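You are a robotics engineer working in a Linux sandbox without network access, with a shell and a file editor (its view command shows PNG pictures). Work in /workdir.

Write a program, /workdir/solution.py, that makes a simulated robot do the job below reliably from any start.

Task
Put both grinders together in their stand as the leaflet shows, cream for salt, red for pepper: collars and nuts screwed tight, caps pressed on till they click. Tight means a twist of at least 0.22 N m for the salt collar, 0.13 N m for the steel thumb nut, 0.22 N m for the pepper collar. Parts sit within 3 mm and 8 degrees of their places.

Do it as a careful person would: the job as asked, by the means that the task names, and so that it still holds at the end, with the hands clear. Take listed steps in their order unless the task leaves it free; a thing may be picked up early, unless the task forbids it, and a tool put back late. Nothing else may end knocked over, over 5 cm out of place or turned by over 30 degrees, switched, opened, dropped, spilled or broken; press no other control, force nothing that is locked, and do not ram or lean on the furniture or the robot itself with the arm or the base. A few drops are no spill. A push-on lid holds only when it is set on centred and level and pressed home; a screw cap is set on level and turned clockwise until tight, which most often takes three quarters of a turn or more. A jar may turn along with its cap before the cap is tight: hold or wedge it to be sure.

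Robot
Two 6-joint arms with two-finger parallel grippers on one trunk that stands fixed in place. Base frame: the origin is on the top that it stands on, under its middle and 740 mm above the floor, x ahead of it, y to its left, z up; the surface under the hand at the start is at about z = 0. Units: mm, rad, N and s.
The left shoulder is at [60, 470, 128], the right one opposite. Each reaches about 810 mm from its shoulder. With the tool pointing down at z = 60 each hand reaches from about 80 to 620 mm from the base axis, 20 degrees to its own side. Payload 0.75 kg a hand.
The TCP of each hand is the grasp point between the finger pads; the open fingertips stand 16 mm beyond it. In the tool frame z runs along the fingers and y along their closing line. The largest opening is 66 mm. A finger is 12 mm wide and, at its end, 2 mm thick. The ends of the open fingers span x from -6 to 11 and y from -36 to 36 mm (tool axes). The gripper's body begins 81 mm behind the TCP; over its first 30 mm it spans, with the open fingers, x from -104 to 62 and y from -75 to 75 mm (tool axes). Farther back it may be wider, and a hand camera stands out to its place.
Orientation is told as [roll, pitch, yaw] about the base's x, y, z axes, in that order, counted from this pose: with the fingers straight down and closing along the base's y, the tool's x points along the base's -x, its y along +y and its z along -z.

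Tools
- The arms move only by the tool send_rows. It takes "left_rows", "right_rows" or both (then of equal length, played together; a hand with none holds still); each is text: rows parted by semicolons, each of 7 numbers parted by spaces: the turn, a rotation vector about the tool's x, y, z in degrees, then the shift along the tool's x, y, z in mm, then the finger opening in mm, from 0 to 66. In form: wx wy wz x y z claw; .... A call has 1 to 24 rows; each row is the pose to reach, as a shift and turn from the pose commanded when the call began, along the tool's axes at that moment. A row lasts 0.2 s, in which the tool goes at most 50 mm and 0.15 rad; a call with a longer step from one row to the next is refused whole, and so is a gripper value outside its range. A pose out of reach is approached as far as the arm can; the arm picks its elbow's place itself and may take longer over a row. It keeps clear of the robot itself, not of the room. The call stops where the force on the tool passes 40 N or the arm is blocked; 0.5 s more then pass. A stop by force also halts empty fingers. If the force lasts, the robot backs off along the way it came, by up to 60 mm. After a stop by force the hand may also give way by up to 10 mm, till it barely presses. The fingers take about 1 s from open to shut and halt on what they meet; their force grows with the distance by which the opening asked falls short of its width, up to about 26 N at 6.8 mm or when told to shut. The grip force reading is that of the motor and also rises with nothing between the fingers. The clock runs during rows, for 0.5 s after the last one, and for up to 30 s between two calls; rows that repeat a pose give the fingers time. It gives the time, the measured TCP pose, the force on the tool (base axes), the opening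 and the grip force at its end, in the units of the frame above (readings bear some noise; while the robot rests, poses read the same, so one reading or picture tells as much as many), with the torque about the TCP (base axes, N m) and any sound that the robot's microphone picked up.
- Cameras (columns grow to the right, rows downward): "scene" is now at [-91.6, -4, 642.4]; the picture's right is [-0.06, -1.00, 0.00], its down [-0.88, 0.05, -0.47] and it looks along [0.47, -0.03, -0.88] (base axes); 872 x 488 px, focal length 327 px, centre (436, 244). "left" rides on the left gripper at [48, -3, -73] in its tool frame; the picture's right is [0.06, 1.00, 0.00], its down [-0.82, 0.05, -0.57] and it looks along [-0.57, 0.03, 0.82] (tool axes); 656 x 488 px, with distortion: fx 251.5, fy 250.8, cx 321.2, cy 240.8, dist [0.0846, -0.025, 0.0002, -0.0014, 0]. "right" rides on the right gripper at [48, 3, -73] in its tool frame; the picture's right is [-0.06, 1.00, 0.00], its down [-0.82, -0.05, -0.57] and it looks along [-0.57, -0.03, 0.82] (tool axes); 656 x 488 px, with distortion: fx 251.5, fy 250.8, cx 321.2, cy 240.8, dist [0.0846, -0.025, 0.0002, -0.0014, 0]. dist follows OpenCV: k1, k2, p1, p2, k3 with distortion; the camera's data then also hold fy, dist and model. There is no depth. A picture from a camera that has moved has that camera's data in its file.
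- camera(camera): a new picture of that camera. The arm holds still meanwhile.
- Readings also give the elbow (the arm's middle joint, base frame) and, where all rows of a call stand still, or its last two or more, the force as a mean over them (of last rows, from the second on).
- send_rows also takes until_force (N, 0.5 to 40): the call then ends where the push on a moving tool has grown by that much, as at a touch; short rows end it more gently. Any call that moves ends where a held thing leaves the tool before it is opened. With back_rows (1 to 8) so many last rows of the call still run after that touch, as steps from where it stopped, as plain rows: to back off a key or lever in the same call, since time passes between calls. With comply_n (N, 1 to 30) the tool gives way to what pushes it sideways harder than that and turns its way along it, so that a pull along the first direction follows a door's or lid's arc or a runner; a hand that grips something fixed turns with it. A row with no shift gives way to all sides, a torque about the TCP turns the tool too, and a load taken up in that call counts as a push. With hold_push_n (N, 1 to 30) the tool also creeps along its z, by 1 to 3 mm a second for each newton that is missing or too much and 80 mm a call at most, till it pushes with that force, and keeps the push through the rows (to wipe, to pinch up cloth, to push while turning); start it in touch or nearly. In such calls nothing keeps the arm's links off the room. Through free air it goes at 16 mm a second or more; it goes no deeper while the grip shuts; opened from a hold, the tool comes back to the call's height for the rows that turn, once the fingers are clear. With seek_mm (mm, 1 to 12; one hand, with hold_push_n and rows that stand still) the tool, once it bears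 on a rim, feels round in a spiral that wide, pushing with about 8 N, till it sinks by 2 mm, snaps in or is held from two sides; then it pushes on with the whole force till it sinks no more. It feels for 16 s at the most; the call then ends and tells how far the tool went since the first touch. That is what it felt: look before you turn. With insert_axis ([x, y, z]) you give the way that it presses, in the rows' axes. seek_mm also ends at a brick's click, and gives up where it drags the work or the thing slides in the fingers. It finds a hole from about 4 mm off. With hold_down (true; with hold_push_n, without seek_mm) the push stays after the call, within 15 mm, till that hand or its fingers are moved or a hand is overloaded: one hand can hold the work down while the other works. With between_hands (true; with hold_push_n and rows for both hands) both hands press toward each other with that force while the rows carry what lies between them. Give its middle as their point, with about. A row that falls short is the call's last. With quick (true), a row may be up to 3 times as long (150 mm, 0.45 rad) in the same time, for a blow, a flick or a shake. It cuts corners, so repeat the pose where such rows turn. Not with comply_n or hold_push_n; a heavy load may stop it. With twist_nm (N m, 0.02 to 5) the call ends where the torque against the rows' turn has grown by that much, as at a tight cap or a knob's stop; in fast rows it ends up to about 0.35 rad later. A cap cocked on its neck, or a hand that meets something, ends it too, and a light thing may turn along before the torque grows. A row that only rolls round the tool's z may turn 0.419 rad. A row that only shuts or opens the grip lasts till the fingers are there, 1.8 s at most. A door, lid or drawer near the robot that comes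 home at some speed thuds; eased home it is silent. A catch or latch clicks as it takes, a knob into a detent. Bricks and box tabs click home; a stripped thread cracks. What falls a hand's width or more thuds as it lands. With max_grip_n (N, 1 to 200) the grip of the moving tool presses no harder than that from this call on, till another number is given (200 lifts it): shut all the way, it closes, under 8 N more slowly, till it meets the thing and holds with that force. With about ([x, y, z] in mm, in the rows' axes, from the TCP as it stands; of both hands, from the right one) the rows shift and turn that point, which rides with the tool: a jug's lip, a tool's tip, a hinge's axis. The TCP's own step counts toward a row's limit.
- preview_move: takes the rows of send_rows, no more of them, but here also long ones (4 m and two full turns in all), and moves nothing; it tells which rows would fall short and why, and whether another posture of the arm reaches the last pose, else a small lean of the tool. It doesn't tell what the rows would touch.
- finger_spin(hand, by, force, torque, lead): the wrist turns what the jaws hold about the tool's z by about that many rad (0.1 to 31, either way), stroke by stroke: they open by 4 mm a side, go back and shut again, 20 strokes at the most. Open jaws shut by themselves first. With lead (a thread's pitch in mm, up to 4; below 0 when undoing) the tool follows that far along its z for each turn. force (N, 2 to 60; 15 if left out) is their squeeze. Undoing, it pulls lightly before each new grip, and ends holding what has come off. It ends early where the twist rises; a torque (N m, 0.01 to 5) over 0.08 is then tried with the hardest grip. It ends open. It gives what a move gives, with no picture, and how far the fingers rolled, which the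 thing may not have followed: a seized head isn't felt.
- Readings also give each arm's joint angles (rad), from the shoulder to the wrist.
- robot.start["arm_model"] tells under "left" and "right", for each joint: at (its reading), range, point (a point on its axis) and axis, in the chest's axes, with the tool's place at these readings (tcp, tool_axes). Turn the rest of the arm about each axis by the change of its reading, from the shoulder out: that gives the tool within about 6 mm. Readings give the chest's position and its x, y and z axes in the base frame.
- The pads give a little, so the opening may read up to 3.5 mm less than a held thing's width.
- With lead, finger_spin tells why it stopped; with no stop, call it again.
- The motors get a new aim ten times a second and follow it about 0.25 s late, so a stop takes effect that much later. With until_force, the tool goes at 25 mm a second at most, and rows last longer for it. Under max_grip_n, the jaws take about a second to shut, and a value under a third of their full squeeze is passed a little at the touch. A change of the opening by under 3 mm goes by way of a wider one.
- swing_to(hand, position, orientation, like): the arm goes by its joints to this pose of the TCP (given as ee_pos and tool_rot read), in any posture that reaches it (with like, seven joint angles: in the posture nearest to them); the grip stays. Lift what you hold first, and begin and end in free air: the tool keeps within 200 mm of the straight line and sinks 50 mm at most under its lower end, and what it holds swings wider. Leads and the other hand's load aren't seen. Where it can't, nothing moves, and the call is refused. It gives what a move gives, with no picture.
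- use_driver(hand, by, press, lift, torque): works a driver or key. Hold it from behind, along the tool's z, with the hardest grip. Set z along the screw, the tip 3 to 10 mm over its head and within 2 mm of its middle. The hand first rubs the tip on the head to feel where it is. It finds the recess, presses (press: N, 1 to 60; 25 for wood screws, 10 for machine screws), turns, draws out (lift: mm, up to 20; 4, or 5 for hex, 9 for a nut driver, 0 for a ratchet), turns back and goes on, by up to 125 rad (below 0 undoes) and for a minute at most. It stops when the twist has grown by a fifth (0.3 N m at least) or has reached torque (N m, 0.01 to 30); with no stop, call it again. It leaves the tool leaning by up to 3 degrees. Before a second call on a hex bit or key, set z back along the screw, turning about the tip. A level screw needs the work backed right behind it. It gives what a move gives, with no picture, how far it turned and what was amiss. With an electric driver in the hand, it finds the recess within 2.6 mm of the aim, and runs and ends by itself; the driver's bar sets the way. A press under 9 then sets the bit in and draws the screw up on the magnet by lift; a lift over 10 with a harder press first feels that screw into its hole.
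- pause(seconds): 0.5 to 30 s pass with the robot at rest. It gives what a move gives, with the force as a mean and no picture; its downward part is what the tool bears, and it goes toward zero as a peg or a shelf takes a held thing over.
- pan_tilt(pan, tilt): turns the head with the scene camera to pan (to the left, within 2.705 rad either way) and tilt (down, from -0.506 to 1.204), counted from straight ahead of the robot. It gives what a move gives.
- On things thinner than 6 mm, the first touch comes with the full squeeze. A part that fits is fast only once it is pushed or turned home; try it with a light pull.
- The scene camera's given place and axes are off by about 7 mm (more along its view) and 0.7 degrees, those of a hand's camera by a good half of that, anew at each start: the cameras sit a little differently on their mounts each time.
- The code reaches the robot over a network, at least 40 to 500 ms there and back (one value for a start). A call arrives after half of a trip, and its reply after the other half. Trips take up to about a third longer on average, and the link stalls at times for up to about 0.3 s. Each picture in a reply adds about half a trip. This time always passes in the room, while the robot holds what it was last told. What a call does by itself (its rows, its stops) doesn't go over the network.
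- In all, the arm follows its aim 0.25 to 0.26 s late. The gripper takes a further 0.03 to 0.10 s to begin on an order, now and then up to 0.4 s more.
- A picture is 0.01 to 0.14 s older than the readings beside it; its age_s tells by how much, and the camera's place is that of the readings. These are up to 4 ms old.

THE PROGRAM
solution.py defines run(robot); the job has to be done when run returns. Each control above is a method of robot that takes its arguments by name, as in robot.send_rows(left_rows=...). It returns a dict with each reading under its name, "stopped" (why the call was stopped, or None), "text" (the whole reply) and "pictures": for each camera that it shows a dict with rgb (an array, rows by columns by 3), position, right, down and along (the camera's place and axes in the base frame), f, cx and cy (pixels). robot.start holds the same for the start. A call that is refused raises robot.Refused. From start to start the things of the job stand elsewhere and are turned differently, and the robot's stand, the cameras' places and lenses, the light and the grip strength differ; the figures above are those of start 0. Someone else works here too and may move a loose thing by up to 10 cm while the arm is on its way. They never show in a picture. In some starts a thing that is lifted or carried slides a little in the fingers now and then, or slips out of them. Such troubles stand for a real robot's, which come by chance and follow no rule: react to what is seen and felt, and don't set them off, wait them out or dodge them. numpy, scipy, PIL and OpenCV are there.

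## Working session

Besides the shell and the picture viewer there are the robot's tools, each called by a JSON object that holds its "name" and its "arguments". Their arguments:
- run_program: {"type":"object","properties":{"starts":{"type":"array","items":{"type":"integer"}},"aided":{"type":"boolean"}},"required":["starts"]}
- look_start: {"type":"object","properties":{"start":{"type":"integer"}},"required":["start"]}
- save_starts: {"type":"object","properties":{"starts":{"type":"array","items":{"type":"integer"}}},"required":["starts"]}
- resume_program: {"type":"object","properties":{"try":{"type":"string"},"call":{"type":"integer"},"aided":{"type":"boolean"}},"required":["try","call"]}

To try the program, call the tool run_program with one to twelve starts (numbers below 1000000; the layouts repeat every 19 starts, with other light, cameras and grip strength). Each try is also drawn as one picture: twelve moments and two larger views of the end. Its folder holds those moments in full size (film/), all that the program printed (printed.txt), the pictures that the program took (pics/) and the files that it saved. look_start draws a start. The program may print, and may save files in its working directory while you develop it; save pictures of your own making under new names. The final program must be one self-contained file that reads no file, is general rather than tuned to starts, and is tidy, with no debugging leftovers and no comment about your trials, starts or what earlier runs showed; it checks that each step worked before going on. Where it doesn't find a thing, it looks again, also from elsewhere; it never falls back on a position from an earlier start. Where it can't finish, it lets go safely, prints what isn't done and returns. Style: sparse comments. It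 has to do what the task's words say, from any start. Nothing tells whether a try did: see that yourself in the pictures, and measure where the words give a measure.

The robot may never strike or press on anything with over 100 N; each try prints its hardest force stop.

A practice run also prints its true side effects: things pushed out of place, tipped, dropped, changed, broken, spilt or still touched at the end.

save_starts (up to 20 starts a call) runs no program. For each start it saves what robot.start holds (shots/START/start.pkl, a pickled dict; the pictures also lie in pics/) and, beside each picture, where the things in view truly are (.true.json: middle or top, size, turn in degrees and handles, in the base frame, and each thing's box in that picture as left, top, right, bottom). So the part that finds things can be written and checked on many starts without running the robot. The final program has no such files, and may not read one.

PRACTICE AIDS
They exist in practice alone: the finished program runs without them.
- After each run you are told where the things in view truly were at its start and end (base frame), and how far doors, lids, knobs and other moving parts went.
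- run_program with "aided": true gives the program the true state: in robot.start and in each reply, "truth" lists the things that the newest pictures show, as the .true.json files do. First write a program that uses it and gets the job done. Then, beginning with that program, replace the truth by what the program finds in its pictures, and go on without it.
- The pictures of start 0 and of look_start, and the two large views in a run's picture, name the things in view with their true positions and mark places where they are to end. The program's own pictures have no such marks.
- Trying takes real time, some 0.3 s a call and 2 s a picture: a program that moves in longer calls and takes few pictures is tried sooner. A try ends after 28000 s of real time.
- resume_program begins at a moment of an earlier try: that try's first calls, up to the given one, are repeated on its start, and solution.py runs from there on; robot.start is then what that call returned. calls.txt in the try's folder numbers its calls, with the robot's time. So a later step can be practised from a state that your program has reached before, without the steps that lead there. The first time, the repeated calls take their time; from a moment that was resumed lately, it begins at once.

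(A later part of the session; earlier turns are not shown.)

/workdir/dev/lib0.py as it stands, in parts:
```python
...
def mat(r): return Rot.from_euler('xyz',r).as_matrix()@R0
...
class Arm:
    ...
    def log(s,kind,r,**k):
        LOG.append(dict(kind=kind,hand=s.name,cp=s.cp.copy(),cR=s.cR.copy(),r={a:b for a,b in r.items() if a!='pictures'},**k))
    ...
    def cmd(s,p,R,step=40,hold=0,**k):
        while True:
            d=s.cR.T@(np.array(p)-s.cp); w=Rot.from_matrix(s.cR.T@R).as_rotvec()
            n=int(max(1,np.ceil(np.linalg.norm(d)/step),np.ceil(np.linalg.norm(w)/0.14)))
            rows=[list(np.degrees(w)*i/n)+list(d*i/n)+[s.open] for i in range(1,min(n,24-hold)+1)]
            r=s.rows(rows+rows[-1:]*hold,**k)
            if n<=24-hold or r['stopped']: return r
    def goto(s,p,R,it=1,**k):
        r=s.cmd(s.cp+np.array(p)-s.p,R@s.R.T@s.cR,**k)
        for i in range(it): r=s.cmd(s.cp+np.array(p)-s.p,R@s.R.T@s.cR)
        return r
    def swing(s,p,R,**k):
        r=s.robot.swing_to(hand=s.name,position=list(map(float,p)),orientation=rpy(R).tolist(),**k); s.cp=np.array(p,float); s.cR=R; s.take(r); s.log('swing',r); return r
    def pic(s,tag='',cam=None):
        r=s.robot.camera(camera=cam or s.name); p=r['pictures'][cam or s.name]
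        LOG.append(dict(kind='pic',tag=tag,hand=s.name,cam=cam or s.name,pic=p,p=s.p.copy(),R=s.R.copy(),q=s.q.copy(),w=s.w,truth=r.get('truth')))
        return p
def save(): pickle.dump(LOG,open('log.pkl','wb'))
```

```bash
cd /workdir; ls runs/004_start9 runs/004_start9/pics | head -30; sed -n 2,160p runs/004_start9/printed.txt | cut -c1-330
```

```text
runs/004_start9:
calls.txt
film
film.png
log.pkl
pics
printed.txt
solution.py

runs/004_start9/pics:
000_left.json
000_left.png
000_right.json
000_right.png
000_scene.json
000_scene.png
153_left.json
153_left.png
159_left.json
159_left.png
164_left.json
164_left.png
170_left.json
170_left.png
176_left.json
176_left.png
182_left.json
182_left.png
187_left.json
187_left.png
dict_keys(['stopped', 'text', 'time', 'left_ee_pos', 'left_tool_rot', 'left_ft_force', 'left_torque', 'left_grip_width', 'left_grip_force', 'left_joint angles', 'left_elbow', 'right_ee_pos', 'right_tool_rot', 'right_ft_force', 'right_torque', 'right_grip_width', 'right_grip_force', 'right_joint angles', 'right_elbow', "left join
left_ee_pos: [249.7, 239.8, 196.8]
left_tool_rot: [0.01, 0.009, 0.0]
left_ft_force: [1.7, -0.6, 0.4]
left_torque: [0.05, -0.01, 0.02]
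left_grip_width: 66.0
left_grip_force: 0.0
left_joint angles: [0.881, -0.185, 0.0, 1.88, 0.0, 1.461, 0.881]
left_elbow: [62.1, 466.9, 434.1]
right_ee_pos: [251.2, -280.2, 224.9]
right_tool_rot: [-0.018, 0.014, 0.002]
right_ft_force: [1.7, 1.9, 1.3]
right_torque: [-0.05, 0.04, 0.01]
right_grip_width: 66.0
right_grip_force: 0.0
right_joint angles: [0.782, -0.281, 0.0, 1.88, -0.002, 1.567, 0.78]
right_elbow: [42.0, -488.1, 433.0]
left joints allow a turn about the tool's z of: [3.84, -2.094]
chest position: [0.1, 0.0, 128.1]
chest axes: [[1.0, 0.0, 0.0], [0.0, 1.0, 0.0], [0.0, 0.0, 1.0]]
head pan, tilt: [-0.061, 1.169] []
[65, -358, 25] 0 right hand would fall short: row 1 (row 1: the arm would meet the robot's body; short by 91.0 mm and 0.0 rad; no clear posture reaches the last pose from here)
[65, -358, 25] 45 right hand would fall short: row 1 (row 1: the arm would meet the robot's body; short by 82.0 mm and 0.227 rad; no clear posture reaches the last pose from here)
[65, -358, 25] 90 right hand would fall short: row 1 (row 1: the arm would meet the robot's body; short by 38.0 mm and 0.209 rad; no clear posture reaches the last pose from here)
[65, -358, 25] 135 right hand would fall short: row 1 (row 1: the arm would meet the robot's body; short by 70.0 mm and 0.576 rad; no clear posture reaches the last pose from here)
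[65, -358, 25] -45 right hand would fall short: row 1 (row 1: the arm would meet the robot's body; short by 88.0 mm and 0.244 rad; no clear posture reaches the last pose from here)
[65, -358, 25] -90 right hand would fall short: row 1 (row 1: the arm would meet the robot's body; short by 74.0 mm and 0.401 rad; no clear posture reaches the last pose from here)
[65, -280, 25] 0 every row is in reach
[65, -280, 25] 45 every row is in reach
[65, -280, 25] 90 every row is in reach
[65, -280, 25] 135 every row is in reach
[65, -280, 25] -45 every row is in reach
[65, -280, 25] -90 right hand would fall short: row 1 (row 1: joint 6 at its end (1 is at the shoulder); short by 4.0 mm and 0.017 rad; no clear posture reaches the last pose from here; it does with the tool turned by [0.0, 0.262, 0.0] rad about the base axes)
[155, -358, 25] 0 right hand would fall short: row 1 (row 1: the arm would meet the robot's body; short by 40.0 mm and 0.0 rad; no clear posture reaches the last pose from here)
[155, -358, 25] 45 every row is in reach
[155, -358, 25] 90 right hand would fall short: row 1 (row 1: the arm would meet the robot's body; short by 17.0 mm and 0.105 rad; no clear posture reaches the last pose from here; it does with the tool turned by [-0.524, 0.0, 0.0] rad about the base axes)
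[155, -358, 25] 135 right hand would fall short: row 1 (row 1: the arm would meet the robot's body; short by 40.0 mm and 0.401 rad; no clear posture reaches the last pose from here)
[155, -358, 25] -45 right hand would fall short: row 1 (row 1: the arm would meet the robot's body; short by 42.0 mm and 0.14 rad; no clear posture reaches the last pose from here)
[155, -358, 25] -90 right hand would fall short: row 1 (row 1: the arm would meet the robot's body; short by 36.0 mm and 0.227 rad; no clear posture reaches the last pose from here; it does with the tool turned by [-0.262, 0.0, 0.0] rad about the base axes)
[43, -355, 25] 0 right hand would fall short: row 1 (row 1: the arm would meet the robot's body; short by 96.0 mm and 0.0 rad; no clear posture reaches the last pose from here)
[43, -355, 25] 45 right hand would fall short: row 1 (row 1: the arm would meet the robot's body; short by 91.0 mm and 0.244 rad; no clear posture reaches the last pose from here)
[43, -355, 25] 90 right hand would fall short: row 1 (row 1: the arm would meet the robot's body; short by 34.0 mm and 0.175 rad; no clear posture reaches the last pose from here; it does with the tool turned by [-0.262, 0.0, 0.0] rad about the base axes)
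[43, -355, 25] 135 right hand would fall short: row 1 (row 1: the arm would meet the robot's body; short by 75.0 mm and 0.576 rad; no clear posture reaches the last pose from here)
[43, -355, 25] -45 right hand would fall short: row 1 (row 1: the arm would meet the robot's body; short by 90.0 mm and 0.244 rad; no clear posture reaches the last pose from here)
[43, -355, 25] -90 right hand would fall short: row 1 (row 1: the arm would meet the robot's body; short by 83.0 mm and 0.436 rad; no clear posture reaches the last pose from here; it does with the tool turned by [-0.262, 0.0, 0.0] rad about the base axes)
0 [182.  30. 220.] [180.   31.5 213.2] [-2.   1.5 -6.8] [  0.     1.03 -68.81] [-0.8  3.1 -1.3]
0 [184.  30. 220.] [181.9  31.6 213.4] [-2.1  1.6 -6.6] [  0.     1.03 -68.81] [-0.6  3.  -2.1]
0 [186.  30. 220.] [183.4  31.8 213.7] [-2.6  1.8 -6.3] [  0.     1.03 -68.81] [-0.3  3.7 -1.7]
0 [188.  30. 220.] [184.9  31.9 213.7] [-3.1  1.9 -6.3] [  0.     1.03 -68.81] [-0.9  3.6 -1.1]
0 [190.  30. 220.] [187.3  32.3 212.9] [-2.7  2.3 -7.1] [  0.     1.09 -68.81] [-0.5  2.5 -1.8]
0 [192.  30. 220.] [189.2  31.7 213.2] [-2.8  1.7 -6.8] [  0.     0.97 -68.93] [-1.3  3.5 -1.1]
0 [194.  30. 220.] [191.7  31.7 212.8] [-2.3  1.7 -7.2] [  0.     1.09 -68.81] [-0.4  3.5 -0.4]
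0 [196.  30. 220.] [193.5  31.8 212.7] [-2.5  1.8 -7.3] [  0.     0.97 -68.81] [-1.4  1.6 -1.3]
0 [194.  30. 220.] [193.7  31.5 212.9] [-0.3  1.5 -7.1] [  0.     0.97 -68.81] [-1.6  2.9 -0.7]
0 [192.  30. 220.] [192.6  31.1 212.9] [ 0.6  1.1 -7.1] [  0.11   0.97 -68.7 ] [-0.5  2.4 -0.8]
0 [190.  30. 220.] [190.9  30.5 212.9] [ 0.9  0.5 -7.1] [  0.11   0.97 -68.81] [ 0.3 -0.7  0.5]
0 [188.  30. 220.] [188.6  30.  212.8] [ 0.6  0.  -7.2] [  0.11   0.97 -68.81] [ 0.3 -0.5  0.4]
0 [186.  30. 220.] [186.7  30.2 211.6] [ 0.7  0.2 -8.4] [  0.11   1.2  -68.81] [ 0.6 -2.7  1.8]
0 [184.  30. 220.] [185.8  29.9 211.4] [ 1.8 -0.1 -8.6] [  0.11   1.2  -68.7 ] [ 0.3 -1.9  1. ]
0 [182.  30. 220.] [184.   29.2 211.3] [ 2.  -0.8 -8.7] [  0.11   1.2  -68.7 ] [ 0.4 -1.4  0. ]
0 [180.  30. 220.] [181.4  29.2 210.4] [ 1.4 -0.8 -9.6] [  0.11   1.38 -68.7 ] [ 0.2 -2.5  1.2]
0 [178.  30. 220.] [180.2  29.  209.9] [  2.2  -1.  -10.1] [  0.17   1.49 -68.7 ] [ 1.5 -2.3  0.9]
0 [176.  30. 220.] [177.6  28.7 209.9] [  1.6  -1.3 -10.1] [  0.17   1.49 -68.81] [ 1.4 -1.9  1.6]
0 [174.  30. 220.] [174.8  28.6 209.2] [  0.8  -1.4 -10.8] [  0.17   1.6  -68.81] [ 0.5 -3.3  1.5]
0 [172.  30. 220.] [173.4  29.  207.3] [  1.4  -1.  -12.7] [  0.17   1.83 -68.81] [ 1.5 -3.4  1.4]
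0 [170.  30. 220.] [170.9  28.4 207.3] [  0.9  -1.6 -12.7] [  0.17   1.83 -68.7 ] [ 1.4 -4.3  0.7]
0 [168.  30. 220.] [169.2  28.1 207.1] [  1.2  -1.9 -12.9] [  0.29   1.83 -68.7 ] [-0.2 -3.5  0.6]
0 [166.  30. 220.] [167.1  28.6 205.3] [  1.1  -1.4 -14.7] [  0.29   2.01 -68.7 ] [ 1.5 -5.3  0.9]
0 [164.  30. 220.] [165.7  28.3 205.6] [  1.7  -1.7 -14.4] [  0.29   2.01 -68.7 ] [ 1.  -2.3  0.6]
0 [166.  30. 220.] [165.6  28.5 205.9] [ -0.4  -1.5 -14.1] [  0.29   2.01 -68.7 ] [ 0.4 -1.4 -0.5]
0 [168.  30. 220.] [166.2  28.6 206.1] [ -1.8  -1.4 -13.9] [  0.29   2.01 -68.81] [ 0.  -2.6  0.5]
0 [170.  30. 220.] [169.   29.1 206.2] [ -1.   -0.9 -13.8] [  0.29   1.89 -68.81] [ 0.5 -1.5  0.5]
0 [172.  30. 220.] [170.2  29.4 206.4] [ -1.8  -0.6 -13.6] [  0.29   1.89 -68.81] [-0.4  1.2 -1.3]
0 [174.  30. 220.] [172.1  29.8 207.2] [ -1.9  -0.2 -12.8] [  0.17   1.78 -68.81] [-0.1  1.1 -0.4]
0 [176.  30. 220.] [174.3  30.4 207.6] [ -1.7   0.4 -12.4] [  0.17   1.78 -68.81] [-0.3  1.2 -1.2]
0 [178.  30. 220.] [176.7  30.  209.8] [ -1.3   0.  -10.2] [  0.23   1.49 -68.81] [ 0.5  1.3 -1. ]
0 [180.  30. 220.] [178.9  30.5 210.2] [-1.1  0.5 -9.8] [  0.23   1.49 -68.81] [-0.7  1.7 -1.5]
1 [180.  32. 220.] [178.9  30.5 209.3] [ -1.1  -1.5 -10.7] [  0.23   1.43 -68.81] [ 0.5 -2.8  1. ]
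1 [180.  34. 220.] [178.8  32.1 205.5] [ -1.2  -1.9 -14.5] [  0.23   2.01 -68.75] [ 0.9 -4.1  0.3]
1 [180.  36. 220.] [178.7  33.5 205.4] [ -1.3  -2.5 -14.6] [  0.23   2.01 -68.75] [ 1.3 -4.4  1.8]
1 [180.  38. 220.] [178.8  35.5 205.1] [ -1.2  -2.5 -14.9] [  0.23   2.01 -68.75] [ 0.7 -4.2  0.4]
1 [180.  40. 220.] [178.8  37.8 205.9] [ -1.2  -2.2 -14.1] [  0.23   2.01 -68.75] [ 0.2 -5.   1.1]
1 [180.  42. 220.] [179.   39.7 205.7] [ -1.   -2.3 -14.3] [  0.23   1.89 -68.81] [ 1.1 -3.8  0.4]
1 [180.  44. 220.] [178.9  41.1 205.8] [ -1.1  -2.9 -14.2] [  0.23   2.01 -68.81] [ 0.9 -4.5  2.1]
1 [180.  46. 220.] [179.   43.4 205.7] [ -1.   -2.6 -14.3] [  0.23   2.01 -68.81] [ 1.  -3.8  0.2]
1 [180.  44. 220.] [179.1  43.7 206.4] [ -0.9  -0.3 -13.6] [  0.17   1.89 -68.81] [-0.9 -1.7  0. ]
1 [180.  42. 220.] [179.3  42.8 208.9] [ -0.7   0.8 -11.1] [  0.17   1.6  -68.81] [-1.4  0.7 -1.7]
1 [180.  40. 220.] [179.8  41.4 211.4] [-0.2  1.4 -8.6] [  0.17   1.2  -68.81] [-0.8  3.2 -1.4]
1 [180.  38. 220.] [180.3  39.4 212.8] [ 0.3  1.4 -7.2] [  0.11   0.97 -68.81] [-1.3  3.3 -1.8]
1 [180.  36. 220.] [180.7  37.7 214. ] [ 0.7  1.7 -6. ] [  0.11   0.97 -68.7 ] [-0.6  3.3 -1. ]
1 [180.  34. 220.] [181.2  36.1 213.4] [ 1.2  2.1 -6.6] [  0.11   0.97 -68.7 ] [-0.7  4.1 -1.2]
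1 [180.  32. 220.] [181.   34.6 212.9] [ 1.   2.6 -7.1] [  0.11   0.97 -68.7 ] [-1.6  3.9 -1.8]
1 [180.  30. 220.] [180.8  32.7 213. ] [ 0.8  2.7 -7. ] [  0.11   0.97 -68.7 ] [-0.5  3.9 -1.4]
1 [180.  28. 220.] [181.4  30.7 213.1] [ 1.4  2.7 -6.9] [  0.11   0.97 -68.7 ] [-0.8  4.3 -2.2]
1 [180.  26. 220.] [181.4  28.1 213.5] [ 1.4  2.1 -6.5] [  0.11   0.97 -68.7 ] [-0.8  3.3 -2.9]
1 [180.  24. 220.] [181.4  25.2 213. ] [ 1.4  1.2 -7. ] [  0.11   0.97 -68.7 ] [-0.6  3.2 -1.1]
1 [180.  22. 220.] [181.4  23.4 212.8] [ 1.4  1.4 -7.2] [  0.23   0.97 -68.7 ] [-1.4  3.8 -1.9]
1 [180.  20. 220.] [181.1  21.9 212.9] [ 1.1  1.9 -7.1] [  0.23   0.97 -68.7 ] [-0.4  3.5 -1.3]
1 [180.  18. 220.] [181.6  19.7 213.1] [ 1.6  1.7 -6.9] [  0.23   0.97 -68.7 ] [-0.4  3.5 -0.3]
1 [180.  16. 220.] [181.8  17.9 213. ] [ 1.8  1.9 -7. ] [  0.23   0.97 -68.7 ] [-0.9  4.3 -1.1]
1 [180.  14. 220.] [181.7  15.7 213.1] [ 1.7  1.7 -6.9] [  0.23   0.97 -68.7 ] [ 0.1  3.2 -1.9]
1 [180.  16. 220.] [181.7  15.5 213.1] [ 1.7 -0.5 -6.9] [  0.23   0.97 -68.7 ] [ 0.6 -2.8  0.5]
1 [180.  18. 220.] [181.5  16.4 211.6] [ 1.5 -1.6 -8.4] [  0.23   1.32 -68.7 ] [ 0.4 -1.8  1.4]
1 [180.  20. 220.] [181.1  17.7 207.2] [  1.1  -2.3 -12.8] [  0.17   1.78 -68.7 ] [ 1.3 -2.5  1.1]
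1 [180.  22. 220.] [180.9  19.5 204.7] [  0.9  -2.5 -15.3] [  0.29   2.12 -68.7 ] [ 1.1 -4.4  0.9]
1 [180.  24. 220.] [180.1  22.  204.3] [  0.1  -2.  -15.7] [  0.29   1.95 -68.7 ] [ 1.4 -4.3  0.9]
1 [180.  26. 220.] [179.7  23.1 204.2] [ -0.3  -2.9 -15.8] [  0.29   1.95 -68.7 ] [ 1.4 -4.4  1.7]
1 [180.  28. 220.] [179.4  25.5 205.1] [ -0.6  -2.5 -14.9] [  0.29   1.95 -68.81] [ 0.7 -4.8  1.1]
1 [180.  30. 220.] [179.4  27.6 204.7] [ -0.6  -2.4 -15.3] [  0.29   2.06 -68.81] [ 1.7 -4.8  1.3]
2 [180.  30. 222.] [179.4  27.9 205.1] [ -0.6  -2.1 -16.9] [  0.29   2.01 -68.81] [ 0.5 -3.1 -0.3]
2 [180.  30. 224.] [179.   29.3 205.8] [ -1.   -0.7 -18.2] [  0.29   2.29 -68.75] [ 0.3  0.1 -0.7]
2 [180.  30. 226.] [179.1  29.2 208.4] [ -0.9  -0.8 -17.6] [  0.29   2.23 -68.75] [ 0.5  0.1 -1.6]
2 [180.  30. 228.] [179.1  29.3 211.1] [ -0.9  -0.7 -16.9] [  0.29   2.23 -68.75] [ 0.5  0.7 -2.8]
2 [180.  30. 230.] [178.8  29.7 213.4] [ -1.2  -0.3 -16.6] [  0.29   2.12 -68.81] [ 0.5  0.8 -1.2]
2 [180.  30. 232.] [179.   29.6 216.3] [ -1.   -0.4 -15.7] [  0.29   2.01 -68.81] [-1.2  0.6 -1.8]
2 [180.  30. 234.] [179.1  29.4 218.6] [ -0.9  -0.6 -15.4] [  0.29   1.89 -68.75] [-0.5  1.1 -1. ]
2 [180.  30. 236.] [179.   29.4 221.4] [ -1.   -0.6 -14.6] [  0.23   1.83 -68.75] [-0.5  0.6 -2. ]
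2 [180.  30. 234.] [179.1  29.4 221.9] [ -0.9  -0.6 -12.1] [  0.23   1.83 -68.75] [-0.8 -0.5  0.7]
2 [180.  30. 232.] [179.3  28.3 222.1] [-0.7 -1.7 -9.9] [  0.17   1.43 -68.81] [ 0.9 -3.2  1.7]
2 [180.  30. 230.] [179.4  28.1 219.7] [ -0.6  -1.9 -10.3] [  0.17   1.43 -68.81] [ 1.3 -2.9  0.8]
2 [180.  30. 228.] [179.5  28.8 217.3] [ -0.5  -1.2 -10.7] [  0.17   1.6  -68.81] [ 0.7 -3.   1.4]
2 [180.  30. 226.] [179.7  28.6 214.4] [ -0.3  -1.4 -11.6] [  0.17   1.6  -68.81] [ 1.6 -3.3  1.6]
2 [180.  30. 224.] [179.5  28.5 212.7] [ -0.5  -1.5 -11.3] [  0.17   1.6  -68.81] [ 0.2 -2.9  1.4]
2 [180.  30. 222.] [179.4  28.1 210.1] [ -0.6  -1.9 -11.9] [  0.17   1.6  -68.81] [ 0.8 -2.3  0.6]
2 [180.  30. 220.] [179.4  28.4 208.2] [ -0.6  -1.6 -11.8] [  0.17   1.6  -68.81] [ 0.5 -3.4  1.3]
2 [180.  30. 218.] [179.6  28.4 206.4] [ -0.4  -1.6 -11.6] [  0.17   1.72 -68.81] [ 1.6 -3.1  2.2]
2 [180.  30. 216.] [179.6  28.4 204.1] [ -0.4  -1.6 -11.9] [  0.17   1.72 -68.81] [ 1.3 -3.1  0.7]
2 [180.  30. 214.] [179.8  28.3 202.4] [ -0.2  -1.7 -11.6] [  0.17   1.6  -68.81] [ 1.5 -3.   0.9]
2 [180.  30. 212.] [179.5  29.1 198.7] [ -0.5  -0.9 -13.3] [  0.29   1.89 -68.81] [ 0.8 -4.3  1.7]
2 [180.  30. 210.] [179.6  29.1 197.2] [ -0.4  -0.9 -12.8] [  0.29   1.89 -68.81] [ 0.8 -4.1  1.4]
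2 [180.  30. 208.] [179.7  29.  195. ] [ -0.3  -1.  -13. ] [  0.23   1.78 -68.81] [ 0.9 -3.8  0.7]
2 [180.  30. 206.] [179.7  29.3 193.2] [ -0.3  -0.7 -12.8] [  0.23   1.78 -68.81] [ 0.4 -3.9  1.5]
2 [180.  30. 204.] [179.7  29.1 191.5] [ -0.3  -0.9 -12.5] [  0.23   1.72 -68.81] [ 0.1 -4.3  0.5]
2 [180.  30. 206.] [179.8  29.2 191.5] [ -0.2  -0.8 -14.5] [  0.23   1.72 -68.81] [ 0.1 -1.9  0. ]
2 [180.  30. 208.] [179.4  30.3 192. ] [ -0.6   0.3 -16. ] [  0.29   2.01 -68.81] [ 0.2 -0.4 -0.7]
2 [180.  30. 210.] [179.3  30.6 194.8] [ -0.7   0.6 -15.2] [  0.29   2.01 -68.81] [-0.8 -0.5 -1. ]
2 [180.  30. 212.] [179.5  30.5 197.5] [ -0.5   0.5 -14.5] [  0.29   2.01 -68.81] [-0.7  0.  -2.3]
2 [180.  30. 214.] [179.4  31.  198. ] [ -0.6   1.  -16. ] [  0.29   2.12 -68.81] [-0.7  0.  -0.7]
2 [180.  30. 216.] [179.6  30.5 201.9] [ -0.4   0.5 -14.1] [  0.29   1.89 -68.81] [-0.5  0.9 -1.7]
2 [180.  30. 218.] [179.6  30.8 204.3] [ -0.4   0.8 -13.7] [  0.23   1.78 -68.81] [-0.7  1.2 -2.2]
2 [180.  30. 220.] [179.4  30.7 207.2] [ -0.6   0.7 -12.8] [  0.23   1.78 -68.81] [-0.5  2.  -2.3]
jar [249.6 319.1 125.5] [ 0.67 -0.32  0.    2.25  0.    1.21  0.07]
collar [250.7 239.2 104.6] [ 0.88 -0.1   0.    2.12  0.    1.13  0.28]
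head [249.9 162.5  84.2] [ 1.02  0.11  0.    1.93 -0.    1.1   0.42]
ring [140.  162.6  52.8] [ 1.32  0.04  0.    2.14 -0.    0.96  0.72]
cap [165.4 240.8  58.9] [ 1.14 -0.17  0.    2.36 -0.    0.95  0.55]
seal [155.  318.9  54.2] [ 1.   -0.42  0.    2.6   0.01  0.95  0.41]
cone [100.7 199.4  50. ] [ 1.42 -0.08  0.    2.31  0.    0.91  0.81]
spring [ 64.7 159.9  49.8] [ 1.56  0.03  0.    2.17 -0.    0.94  0.96]
washer [ 64.5 241.6  48.8] [ 1.55 -0.21  0.    2.45  0.01  0.91  0.94]
[{'name': 'grinder stand', 'centre': [200.0, -4.0, 15.0], 'size': [200.0, 110.0, 30.0], 'yaw': -91.0, 'tilt': 0, 'foot_top_z': [0.0, 30.0]}, {'name': 'rock salt jar', 'centre': [250.0, 318.0, 43.0], 'size': [52.0, 52.0, 78.0], 'yaw': -90.0, 'tilt': 0, 'foot_top_z': [4.0, 82.0]}, {'name': 'jar seal', 'centre': [155.0, 318.0, 13.0
```

```bash
cd /workdir; cat > dev/sheet.py <<'EOF'
import pickle,sys,cv2,numpy as np
def sheet(ims,out,cols=3,labels=None):
    h,w=ims[0].shape[:2]; rows=(len(ims)+cols-1)//cols
    W=np.zeros((rows*h,cols*w,3),np.uint8)
    for i,im in enumerate(ims):
        im=np.ascontiguousarray(im).copy()
        if labels: cv2.putText(im,str(labels[i]),(4,16),0,0.5,(0,0,0),3); cv2.putText(im,str(labels[i]),(4,16),0,0.5,(255,255,0),1)
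        W[i//cols*h:i//cols*h+im.shape[0],i%cols*w:i%cols*w+im.shape[1]]=im[:h,:w]
    cv2.imwrite(out,W[...,::-1])
def pics(run): return [e for e in pickle.load(open(f'{run}/log.pkl','rb')) if e['kind']=='pic']
EOF
python3 -c "
import sys; sys.path.insert(0,'dev')
from sheet import *
P=pics('runs/004_start9')
sheet([cv2.resize(e['pic']['rgb'][60:320,200:460],None,fx=2,fy=2,interpolation=cv2.INTER_CUBIC)[::-1,::-1] for e in P[:9]],'pics/a.png',3,[e['tag'] for e in P])
sheet([e['pic']['rgb'][::-1,::-1] for e in P[9:]+P[5:6]+P[8:9]],'pics/b.png',2)
"
```

```text
(no output)
```

View /workdir/pics/a.png

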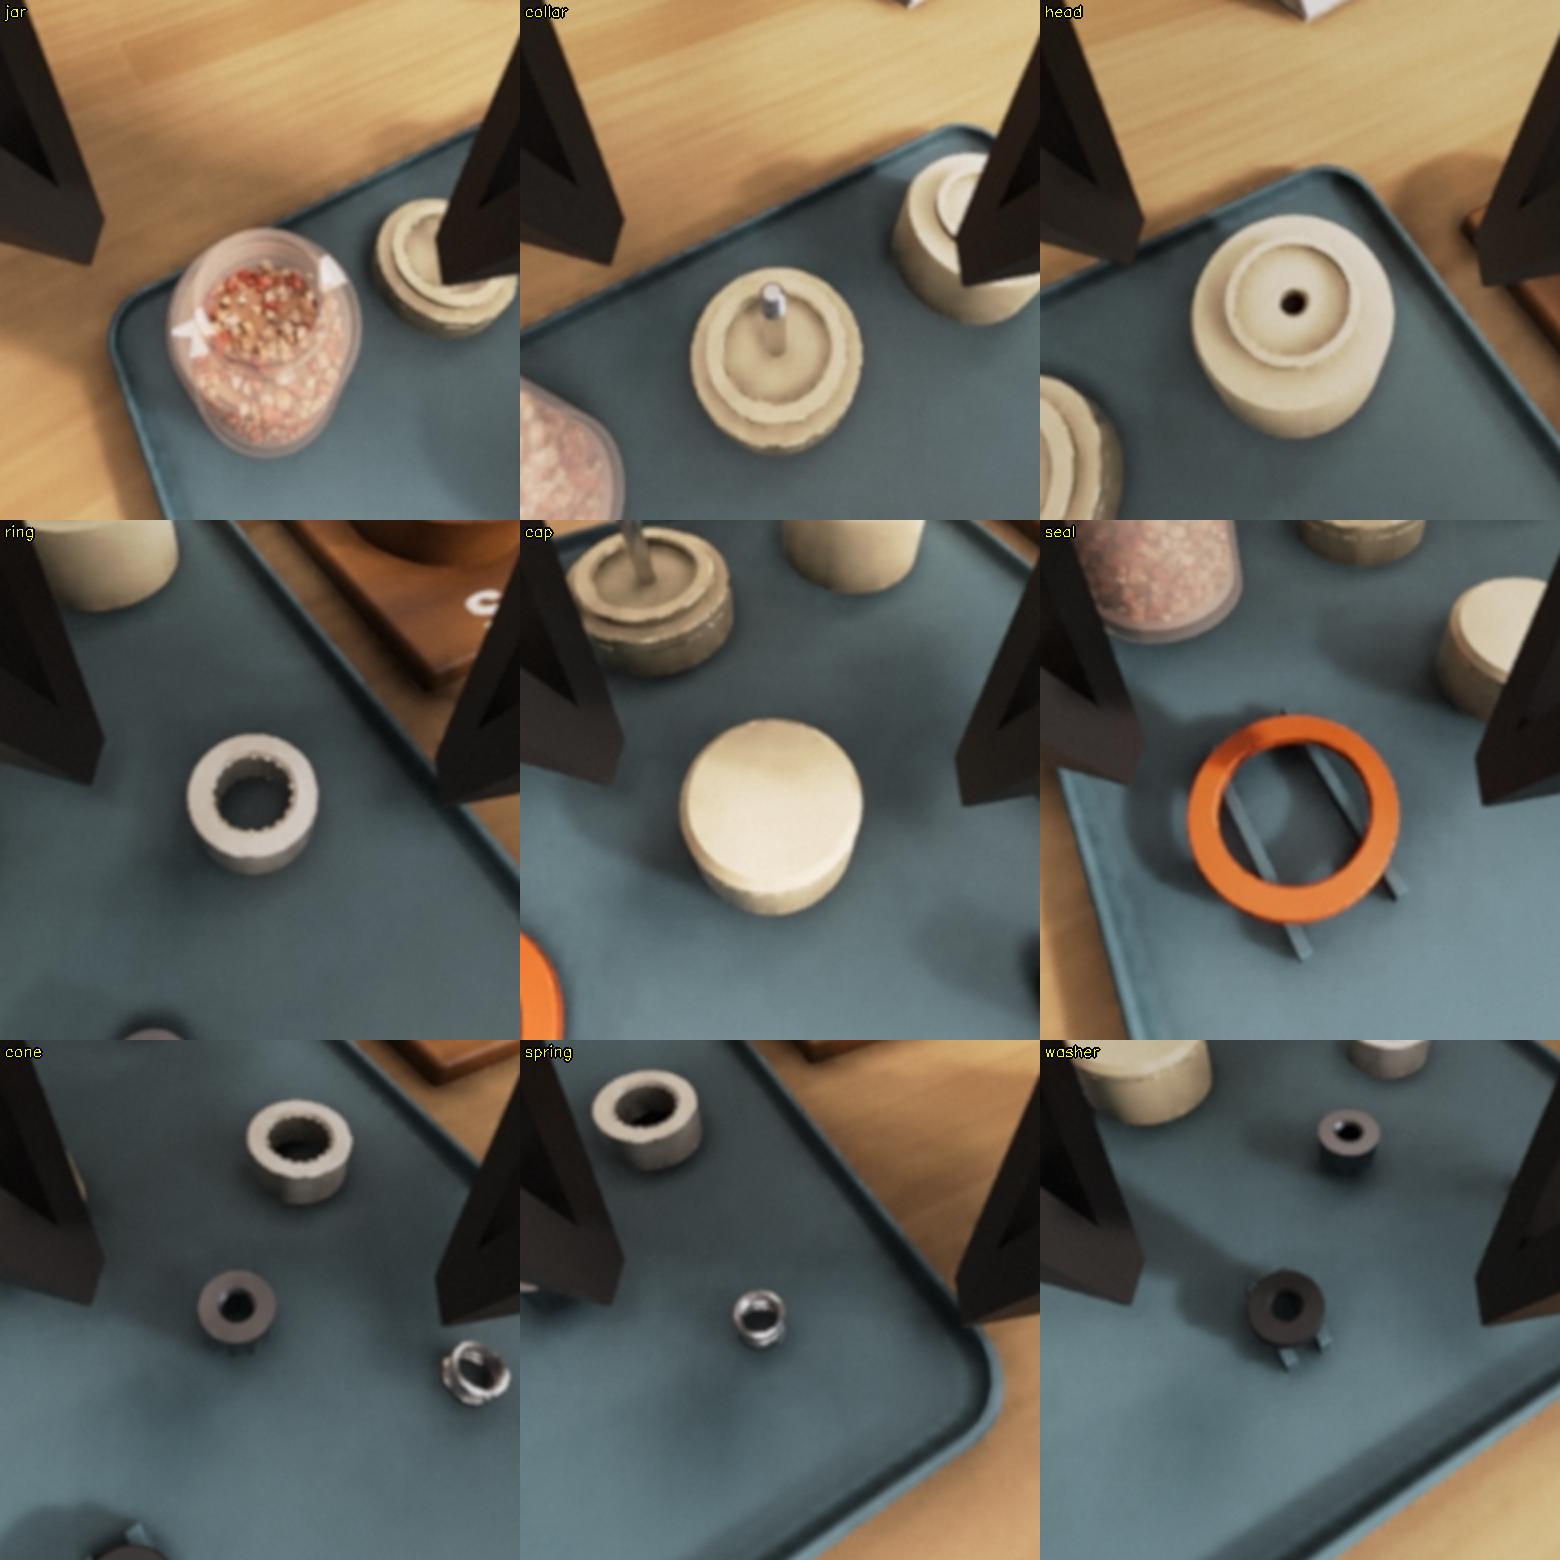

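View /workdir/pics/b.png

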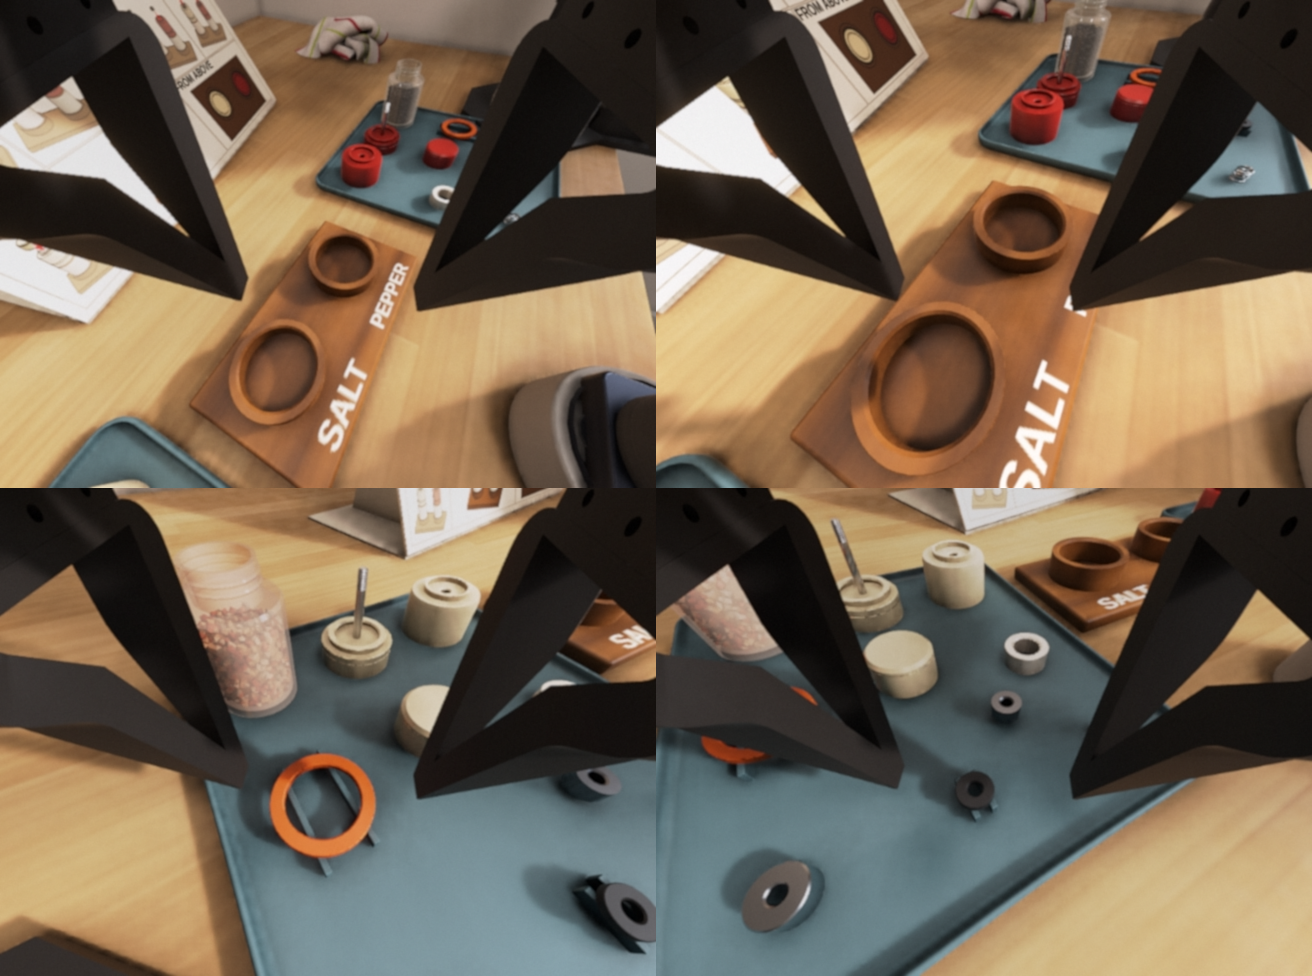

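```bash
cd /workdir; cat > dev/e2.py <<'EOF'
def run(robot):
    L,Rr=Arm(robot,'left'),Arm(robot,'right')
    rng=np.random.default_rng(1)
    try:
        L.swing([250,280,230],mat([0,0,0]))
        Rr.swing([250,-280,230],mat([0,0,0]))
        L.pic('scene','scene')
        for A,s,y0 in ((L,1,240),(Rr,-1,-280)):
            A.goto([200,y0,150],mat([0,0,0]))
            for o in (66,45,25,10,0):
                A.open=o; A.cmd(A.cp,A.cR); A.pic(f'open{o}')
            A.open=66
            for i in range(22):
                p=np.array([rng.uniform(110,240),y0-s*rng.uniform(-10,110),rng.uniform(125,190)])
                base=np.arctan2(p[1]-s*470,p[0]-60)
                yaw=base*rng.uniform(-0.3,1.2) if i%2 else rng.uniform(-1,1)
                R=mat([rng.uniform(-.3,.3)*(i%3==0),rng.uniform(-.3,.3)*(i%3==0),yaw])
                A.goto(p,R,it=0); A.pic('tray')
            for i in range(8):
                p=np.array([rng.uniform(150,230),s*rng.uniform(-40,80),rng.uniform(90,190)])
                A.goto([A.p[0],A.p[1],170],A.R,it=0)
                A.goto(p+[0,0,0],mat([0,0,-s*rng.uniform(0,1.5)]),it=0); A.pic('stand')
            A.goto([A.p[0],A.p[1],170],A.R,it=0)
            # side views
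            for p,pitch,yaw in (([175,y0+s*40,55],-0.5,0),([180,y0-s*40,55],-0.5,0)):
                A.goto([p[0],p[1],170],mat([0,pitch,yaw]),it=0)
                A.goto(p,mat([0,pitch,yaw]),it=0); A.pic('side')
                A.goto([p[0],p[1],170],mat([0,pitch,yaw]),it=0)
            A.goto([250,y0,170],mat([0,0,-s*0.3]),it=1)
            A.goto([250,y0,55],mat([0,0,-s*0.3]),it=0);A.pic('shaft')
            A.goto([250,y0,230],mat([0,0,0]),it=0)
    finally: save()
EOF
cat dev/lib0.py dev/e2.py > solution.py
```

```text
(no output)
```

{"name": "run_program", "arguments": {"starts": [9,1,17]}}

```text
start 9: the program ran to its end; ended at 280 s after 191 calls; force stops 0; side effects: none; picture: runs/005_start9/film.png
truly, at the start (base frame, mm): grinder stand middle [200.0, -4.0, 15.0], turned -91.0 degrees; rock salt jar middle [250.0, 318.0, 43.0], turned -90.0 degrees; jar seal middle [155.0, 318.0, 13.0], turned -90.0 degrees; burr spring middle [65.0, 160.0, 9.0], turned -90.0 degrees; ring burr middle [140.0, 160.0, 11.0], turned -90.0 degrees; cone burr middle [102.0, 200.0, 11.0], turned -90.0 degrees; salt twist head middle [250.0, 162.0, 21.0], turned -90.0 degrees; nylon washer middle [65.0, 240.0, 13.0], turned -90.0 degrees; peppercorn jar middle [250.0, -358.0, 43.0], turned -90.0 degrees; jar seal middle [155.0, -358.0, 13.0], turned -90.0 degrees; burr spring middle [65.0, -200.0, 9.0], turned -90.0 degrees; ring burr middle [140.0, -200.0, 11.0], turned -90.0 degrees; cone burr middle [102.0, -240.0, 11.0], turned -90.0 degrees; pepper twist head middle [250.0, -202.0, 21.0], turned -90.0 degrees; nylon washer middle [65.0, -280.0, 13.0], turned -90.0 degrees; salt collar middle [250.0, 240.0, 34.0], turned -90.0 degrees
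truly, at the end (base frame, mm): grinder stand middle [200.0, -4.0, 15.0], turned -91.0 degrees; rock salt jar middle [250.0, 318.0, 43.0], turned -90.0 degrees; jar seal middle [155.0, 318.0, 13.0], turned -90.0 degrees; burr spring middle [65.0, 160.0, 9.0], turned -90.0 degrees; ring burr middle [140.0, 160.0, 11.0], turned -90.0 degrees; cone burr middle [102.0, 200.0, 11.0], turned -90.0 degrees; salt twist head middle [250.0, 162.0, 21.0], turned -90.0 degrees; nylon washer middle [65.0, 240.0, 13.0], turned -90.0 degrees; peppercorn jar middle [250.0, -358.0, 43.0], turned -90.0 degrees; jar seal middle [155.0, -358.0, 13.0], turned -90.0 degrees; burr spring middle [65.0, -200.0, 9.0], turned -90.0 degrees; ring burr middle [140.0, -200.0, 11.0], turned -90.0 degrees; cone burr middle [102.0, -240.0, 11.0], turned -90.0 degrees; pepper twist head middle [250.0, -202.0, 21.0], turned -90.0 degrees; nylon washer middle [65.0, -280.0, 13.0], turned -90.0 degrees; salt collar middle [250.0, 240.0, 34.0], turned -90.0 degrees

start 1: the program ran to its end; ended at 174 s after 191 calls; force stops 0; side effects: none; picture: runs/005_start1/film.png
truly, at the start (base frame, mm): grinder stand middle [204.0, -29.0, 15.0], turned -79.0 degrees; rock salt jar middle [250.0, 318.0, 43.0], turned -90.0 degrees; jar seal middle [155.0, 318.0, 13.0], turned -90.0 degrees; burr spring middle [65.0, 160.0, 9.0], turned -90.0 degrees; ring burr middle [140.0, 160.0, 11.0], turned -90.0 degrees; cone burr middle [102.0, 200.0, 11.0], turned -90.0 degrees; salt twist head middle [250.0, 162.0, 21.0], turned -90.0 degrees; nylon washer middle [65.0, 240.0, 13.0], turned -90.0 degrees; peppercorn jar middle [250.0, -358.0, 43.0], turned -90.0 degrees; jar seal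 middle [155.0, -358.0, 13.0], turned -90.0 degrees; burr spring middle [65.0, -200.0, 9.0], turned -90.0 degrees; ring burr middle [140.0, -200.0, 11.0], turned -90.0 degrees; cone burr middle [102.0, -240.0, 11.0], turned -90.0 degrees; pepper twist head middle [250.0, -202.0, 21.0], turned -90.0 degrees; nylon washer middle [65.0, -280.0, 13.0], turned -90.0 degrees; salt collar middle [250.0, 240.0, 34.0], turned -90.0 degrees
truly, at the end (base frame, mm): grinder stand middle [204.0, -29.0, 15.0], turned -79.0 degrees; rock salt jar middle [250.0, 318.0, 43.0], turned -90.0 degrees; jar seal middle [155.0, 318.0, 13.0], turned -90.0 degrees; burr spring middle [65.0, 160.0, 9.0], turned -90.0 degrees; ring burr middle [140.0, 160.0, 11.0], turned -90.0 degrees; cone burr middle [102.0, 200.0, 11.0], turned -90.0 degrees; salt twist head middle [250.0, 162.0, 21.0], turned -90.0 degrees; nylon washer middle [65.0, 240.0, 13.0], turned -90.0 degrees; peppercorn jar middle [250.0, -358.0, 43.0], turned -90.0 degrees; jar seal middle [155.0, -358.0, 13.0], turned -90.0 degrees; burr spring middle [65.0, -200.0, 9.0], turned -90.0 degrees; ring burr middle [140.0, -200.0, 11.0], turned -90.0 degrees; cone burr middle [102.0, -240.0, 11.0], turned -90.0 degrees; pepper twist head middle [250.0, -202.0, 21.0], turned -90.0 degrees; nylon washer middle [65.0, -280.0, 13.0], turned -90.0 degrees; salt collar middle [250.0, 240.0, 34.0], turned -90.0 degrees

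start 17: the program ran to its end; ended at 188 s after 191 calls; force stops 0; side effects: none; picture: runs/005_start17/film.png
truly, at the start (base frame, mm): grinder stand middle [233.0, -36.0, 15.0], turned -89.0 degrees; rock salt jar middle [250.0, 318.0, 43.0], turned -90.0 degrees; jar seal middle [155.0, 318.0, 13.0], turned -90.0 degrees; burr spring middle [65.0, 160.0, 9.0], turned -90.0 degrees; ring burr middle [140.0, 160.0, 11.0], turned -90.0 degrees; cone burr middle [102.0, 200.0, 11.0], turned -90.0 degrees; salt twist head middle [250.0, 162.0, 21.0], turned -90.0 degrees; nylon washer middle [65.0, 240.0, 13.0], turned -90.0 degrees; peppercorn jar middle [250.0, -358.0, 43.0], turned -90.0 degrees; jar seal middle [155.0, -358.0, 13.0], turned -90.0 degrees; burr spring middle [65.0, -200.0, 9.0], turned -90.0 degrees; ring burr middle [140.0, -200.0, 11.0], turned -90.0 degrees; cone burr middle [102.0, -240.0, 11.0], turned -90.0 degrees; pepper twist head middle [250.0, -202.0, 21.0], turned -90.0 degrees; nylon washer middle [65.0, -280.0, 13.0], turned -90.0 degrees; salt collar middle [250.0, 240.0, 34.0], turned -90.0 degrees
truly, at the end (base frame, mm): grinder stand middle [233.0, -36.0, 15.0], turned -89.0 degrees; rock salt jar middle [250.0, 318.0, 43.0], turned -90.0 degrees; jar seal middle [155.0, 318.0, 13.0], turned -90.0 degrees; burr spring middle [65.0, 160.0, 9.0], turned -90.0 degrees; ring burr middle [140.0, 160.0, 11.0], turned -90.0 degrees; cone burr middle [102.0, 200.0, 11.0], turned -90.0 degrees; salt twist head middle [250.0, 162.0, 21.0], turned -90.0 degrees; nylon washer middle [65.0, 240.0, 13.0], turned -90.0 degrees; peppercorn jar middle [250.0, -358.0, 43.0], turned -90.0 degrees; jar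 seal middle [155.0, -358.0, 13.0], turned -90.0 degrees; burr spring middle [65.0, -200.0, 9.0], turned -90.0 degrees; ring burr middle [140.0, -200.0, 11.0], turned -90.0 degrees; cone burr middle [102.0, -240.0, 11.0], turned -90.0 degrees; pepper twist head middle [250.0, -202.0, 21.0], turned -90.0 degrees; nylon washer middle [65.0, -280.0, 13.0], turned -90.0 degrees; salt collar middle [250.0, 240.0, 34.0], turned -90.0 degrees
```

```bash
ls /workdir/runs
```

```text
002_start1
003_start2
004_start9
005_start1
005_start17
005_start9
```

```bash
cd /workdir; python3 -c "
import sys; sys.path.insert(0,'dev')
from sheet import *
P=pics('runs/005_start17')
S=[e for e in P if e['tag']=='side']
sheet([cv2.resize(e['pic']['rgb'][::-1,::-1][110:400,170:500],None,fx=2.5,fy=2.5,interpolation=cv2.INTER_CUBIC) for e in S],'pics/a.png',2)
S=[e for e in P if e['tag']=='shaft']+[e for e in P if e['tag'] in('open0','open25')][:2]
sheet([e['pic']['rgb'][::-1,::-1] for e in S],'pics/b.png',2)
"
```

```text
(no output)
```

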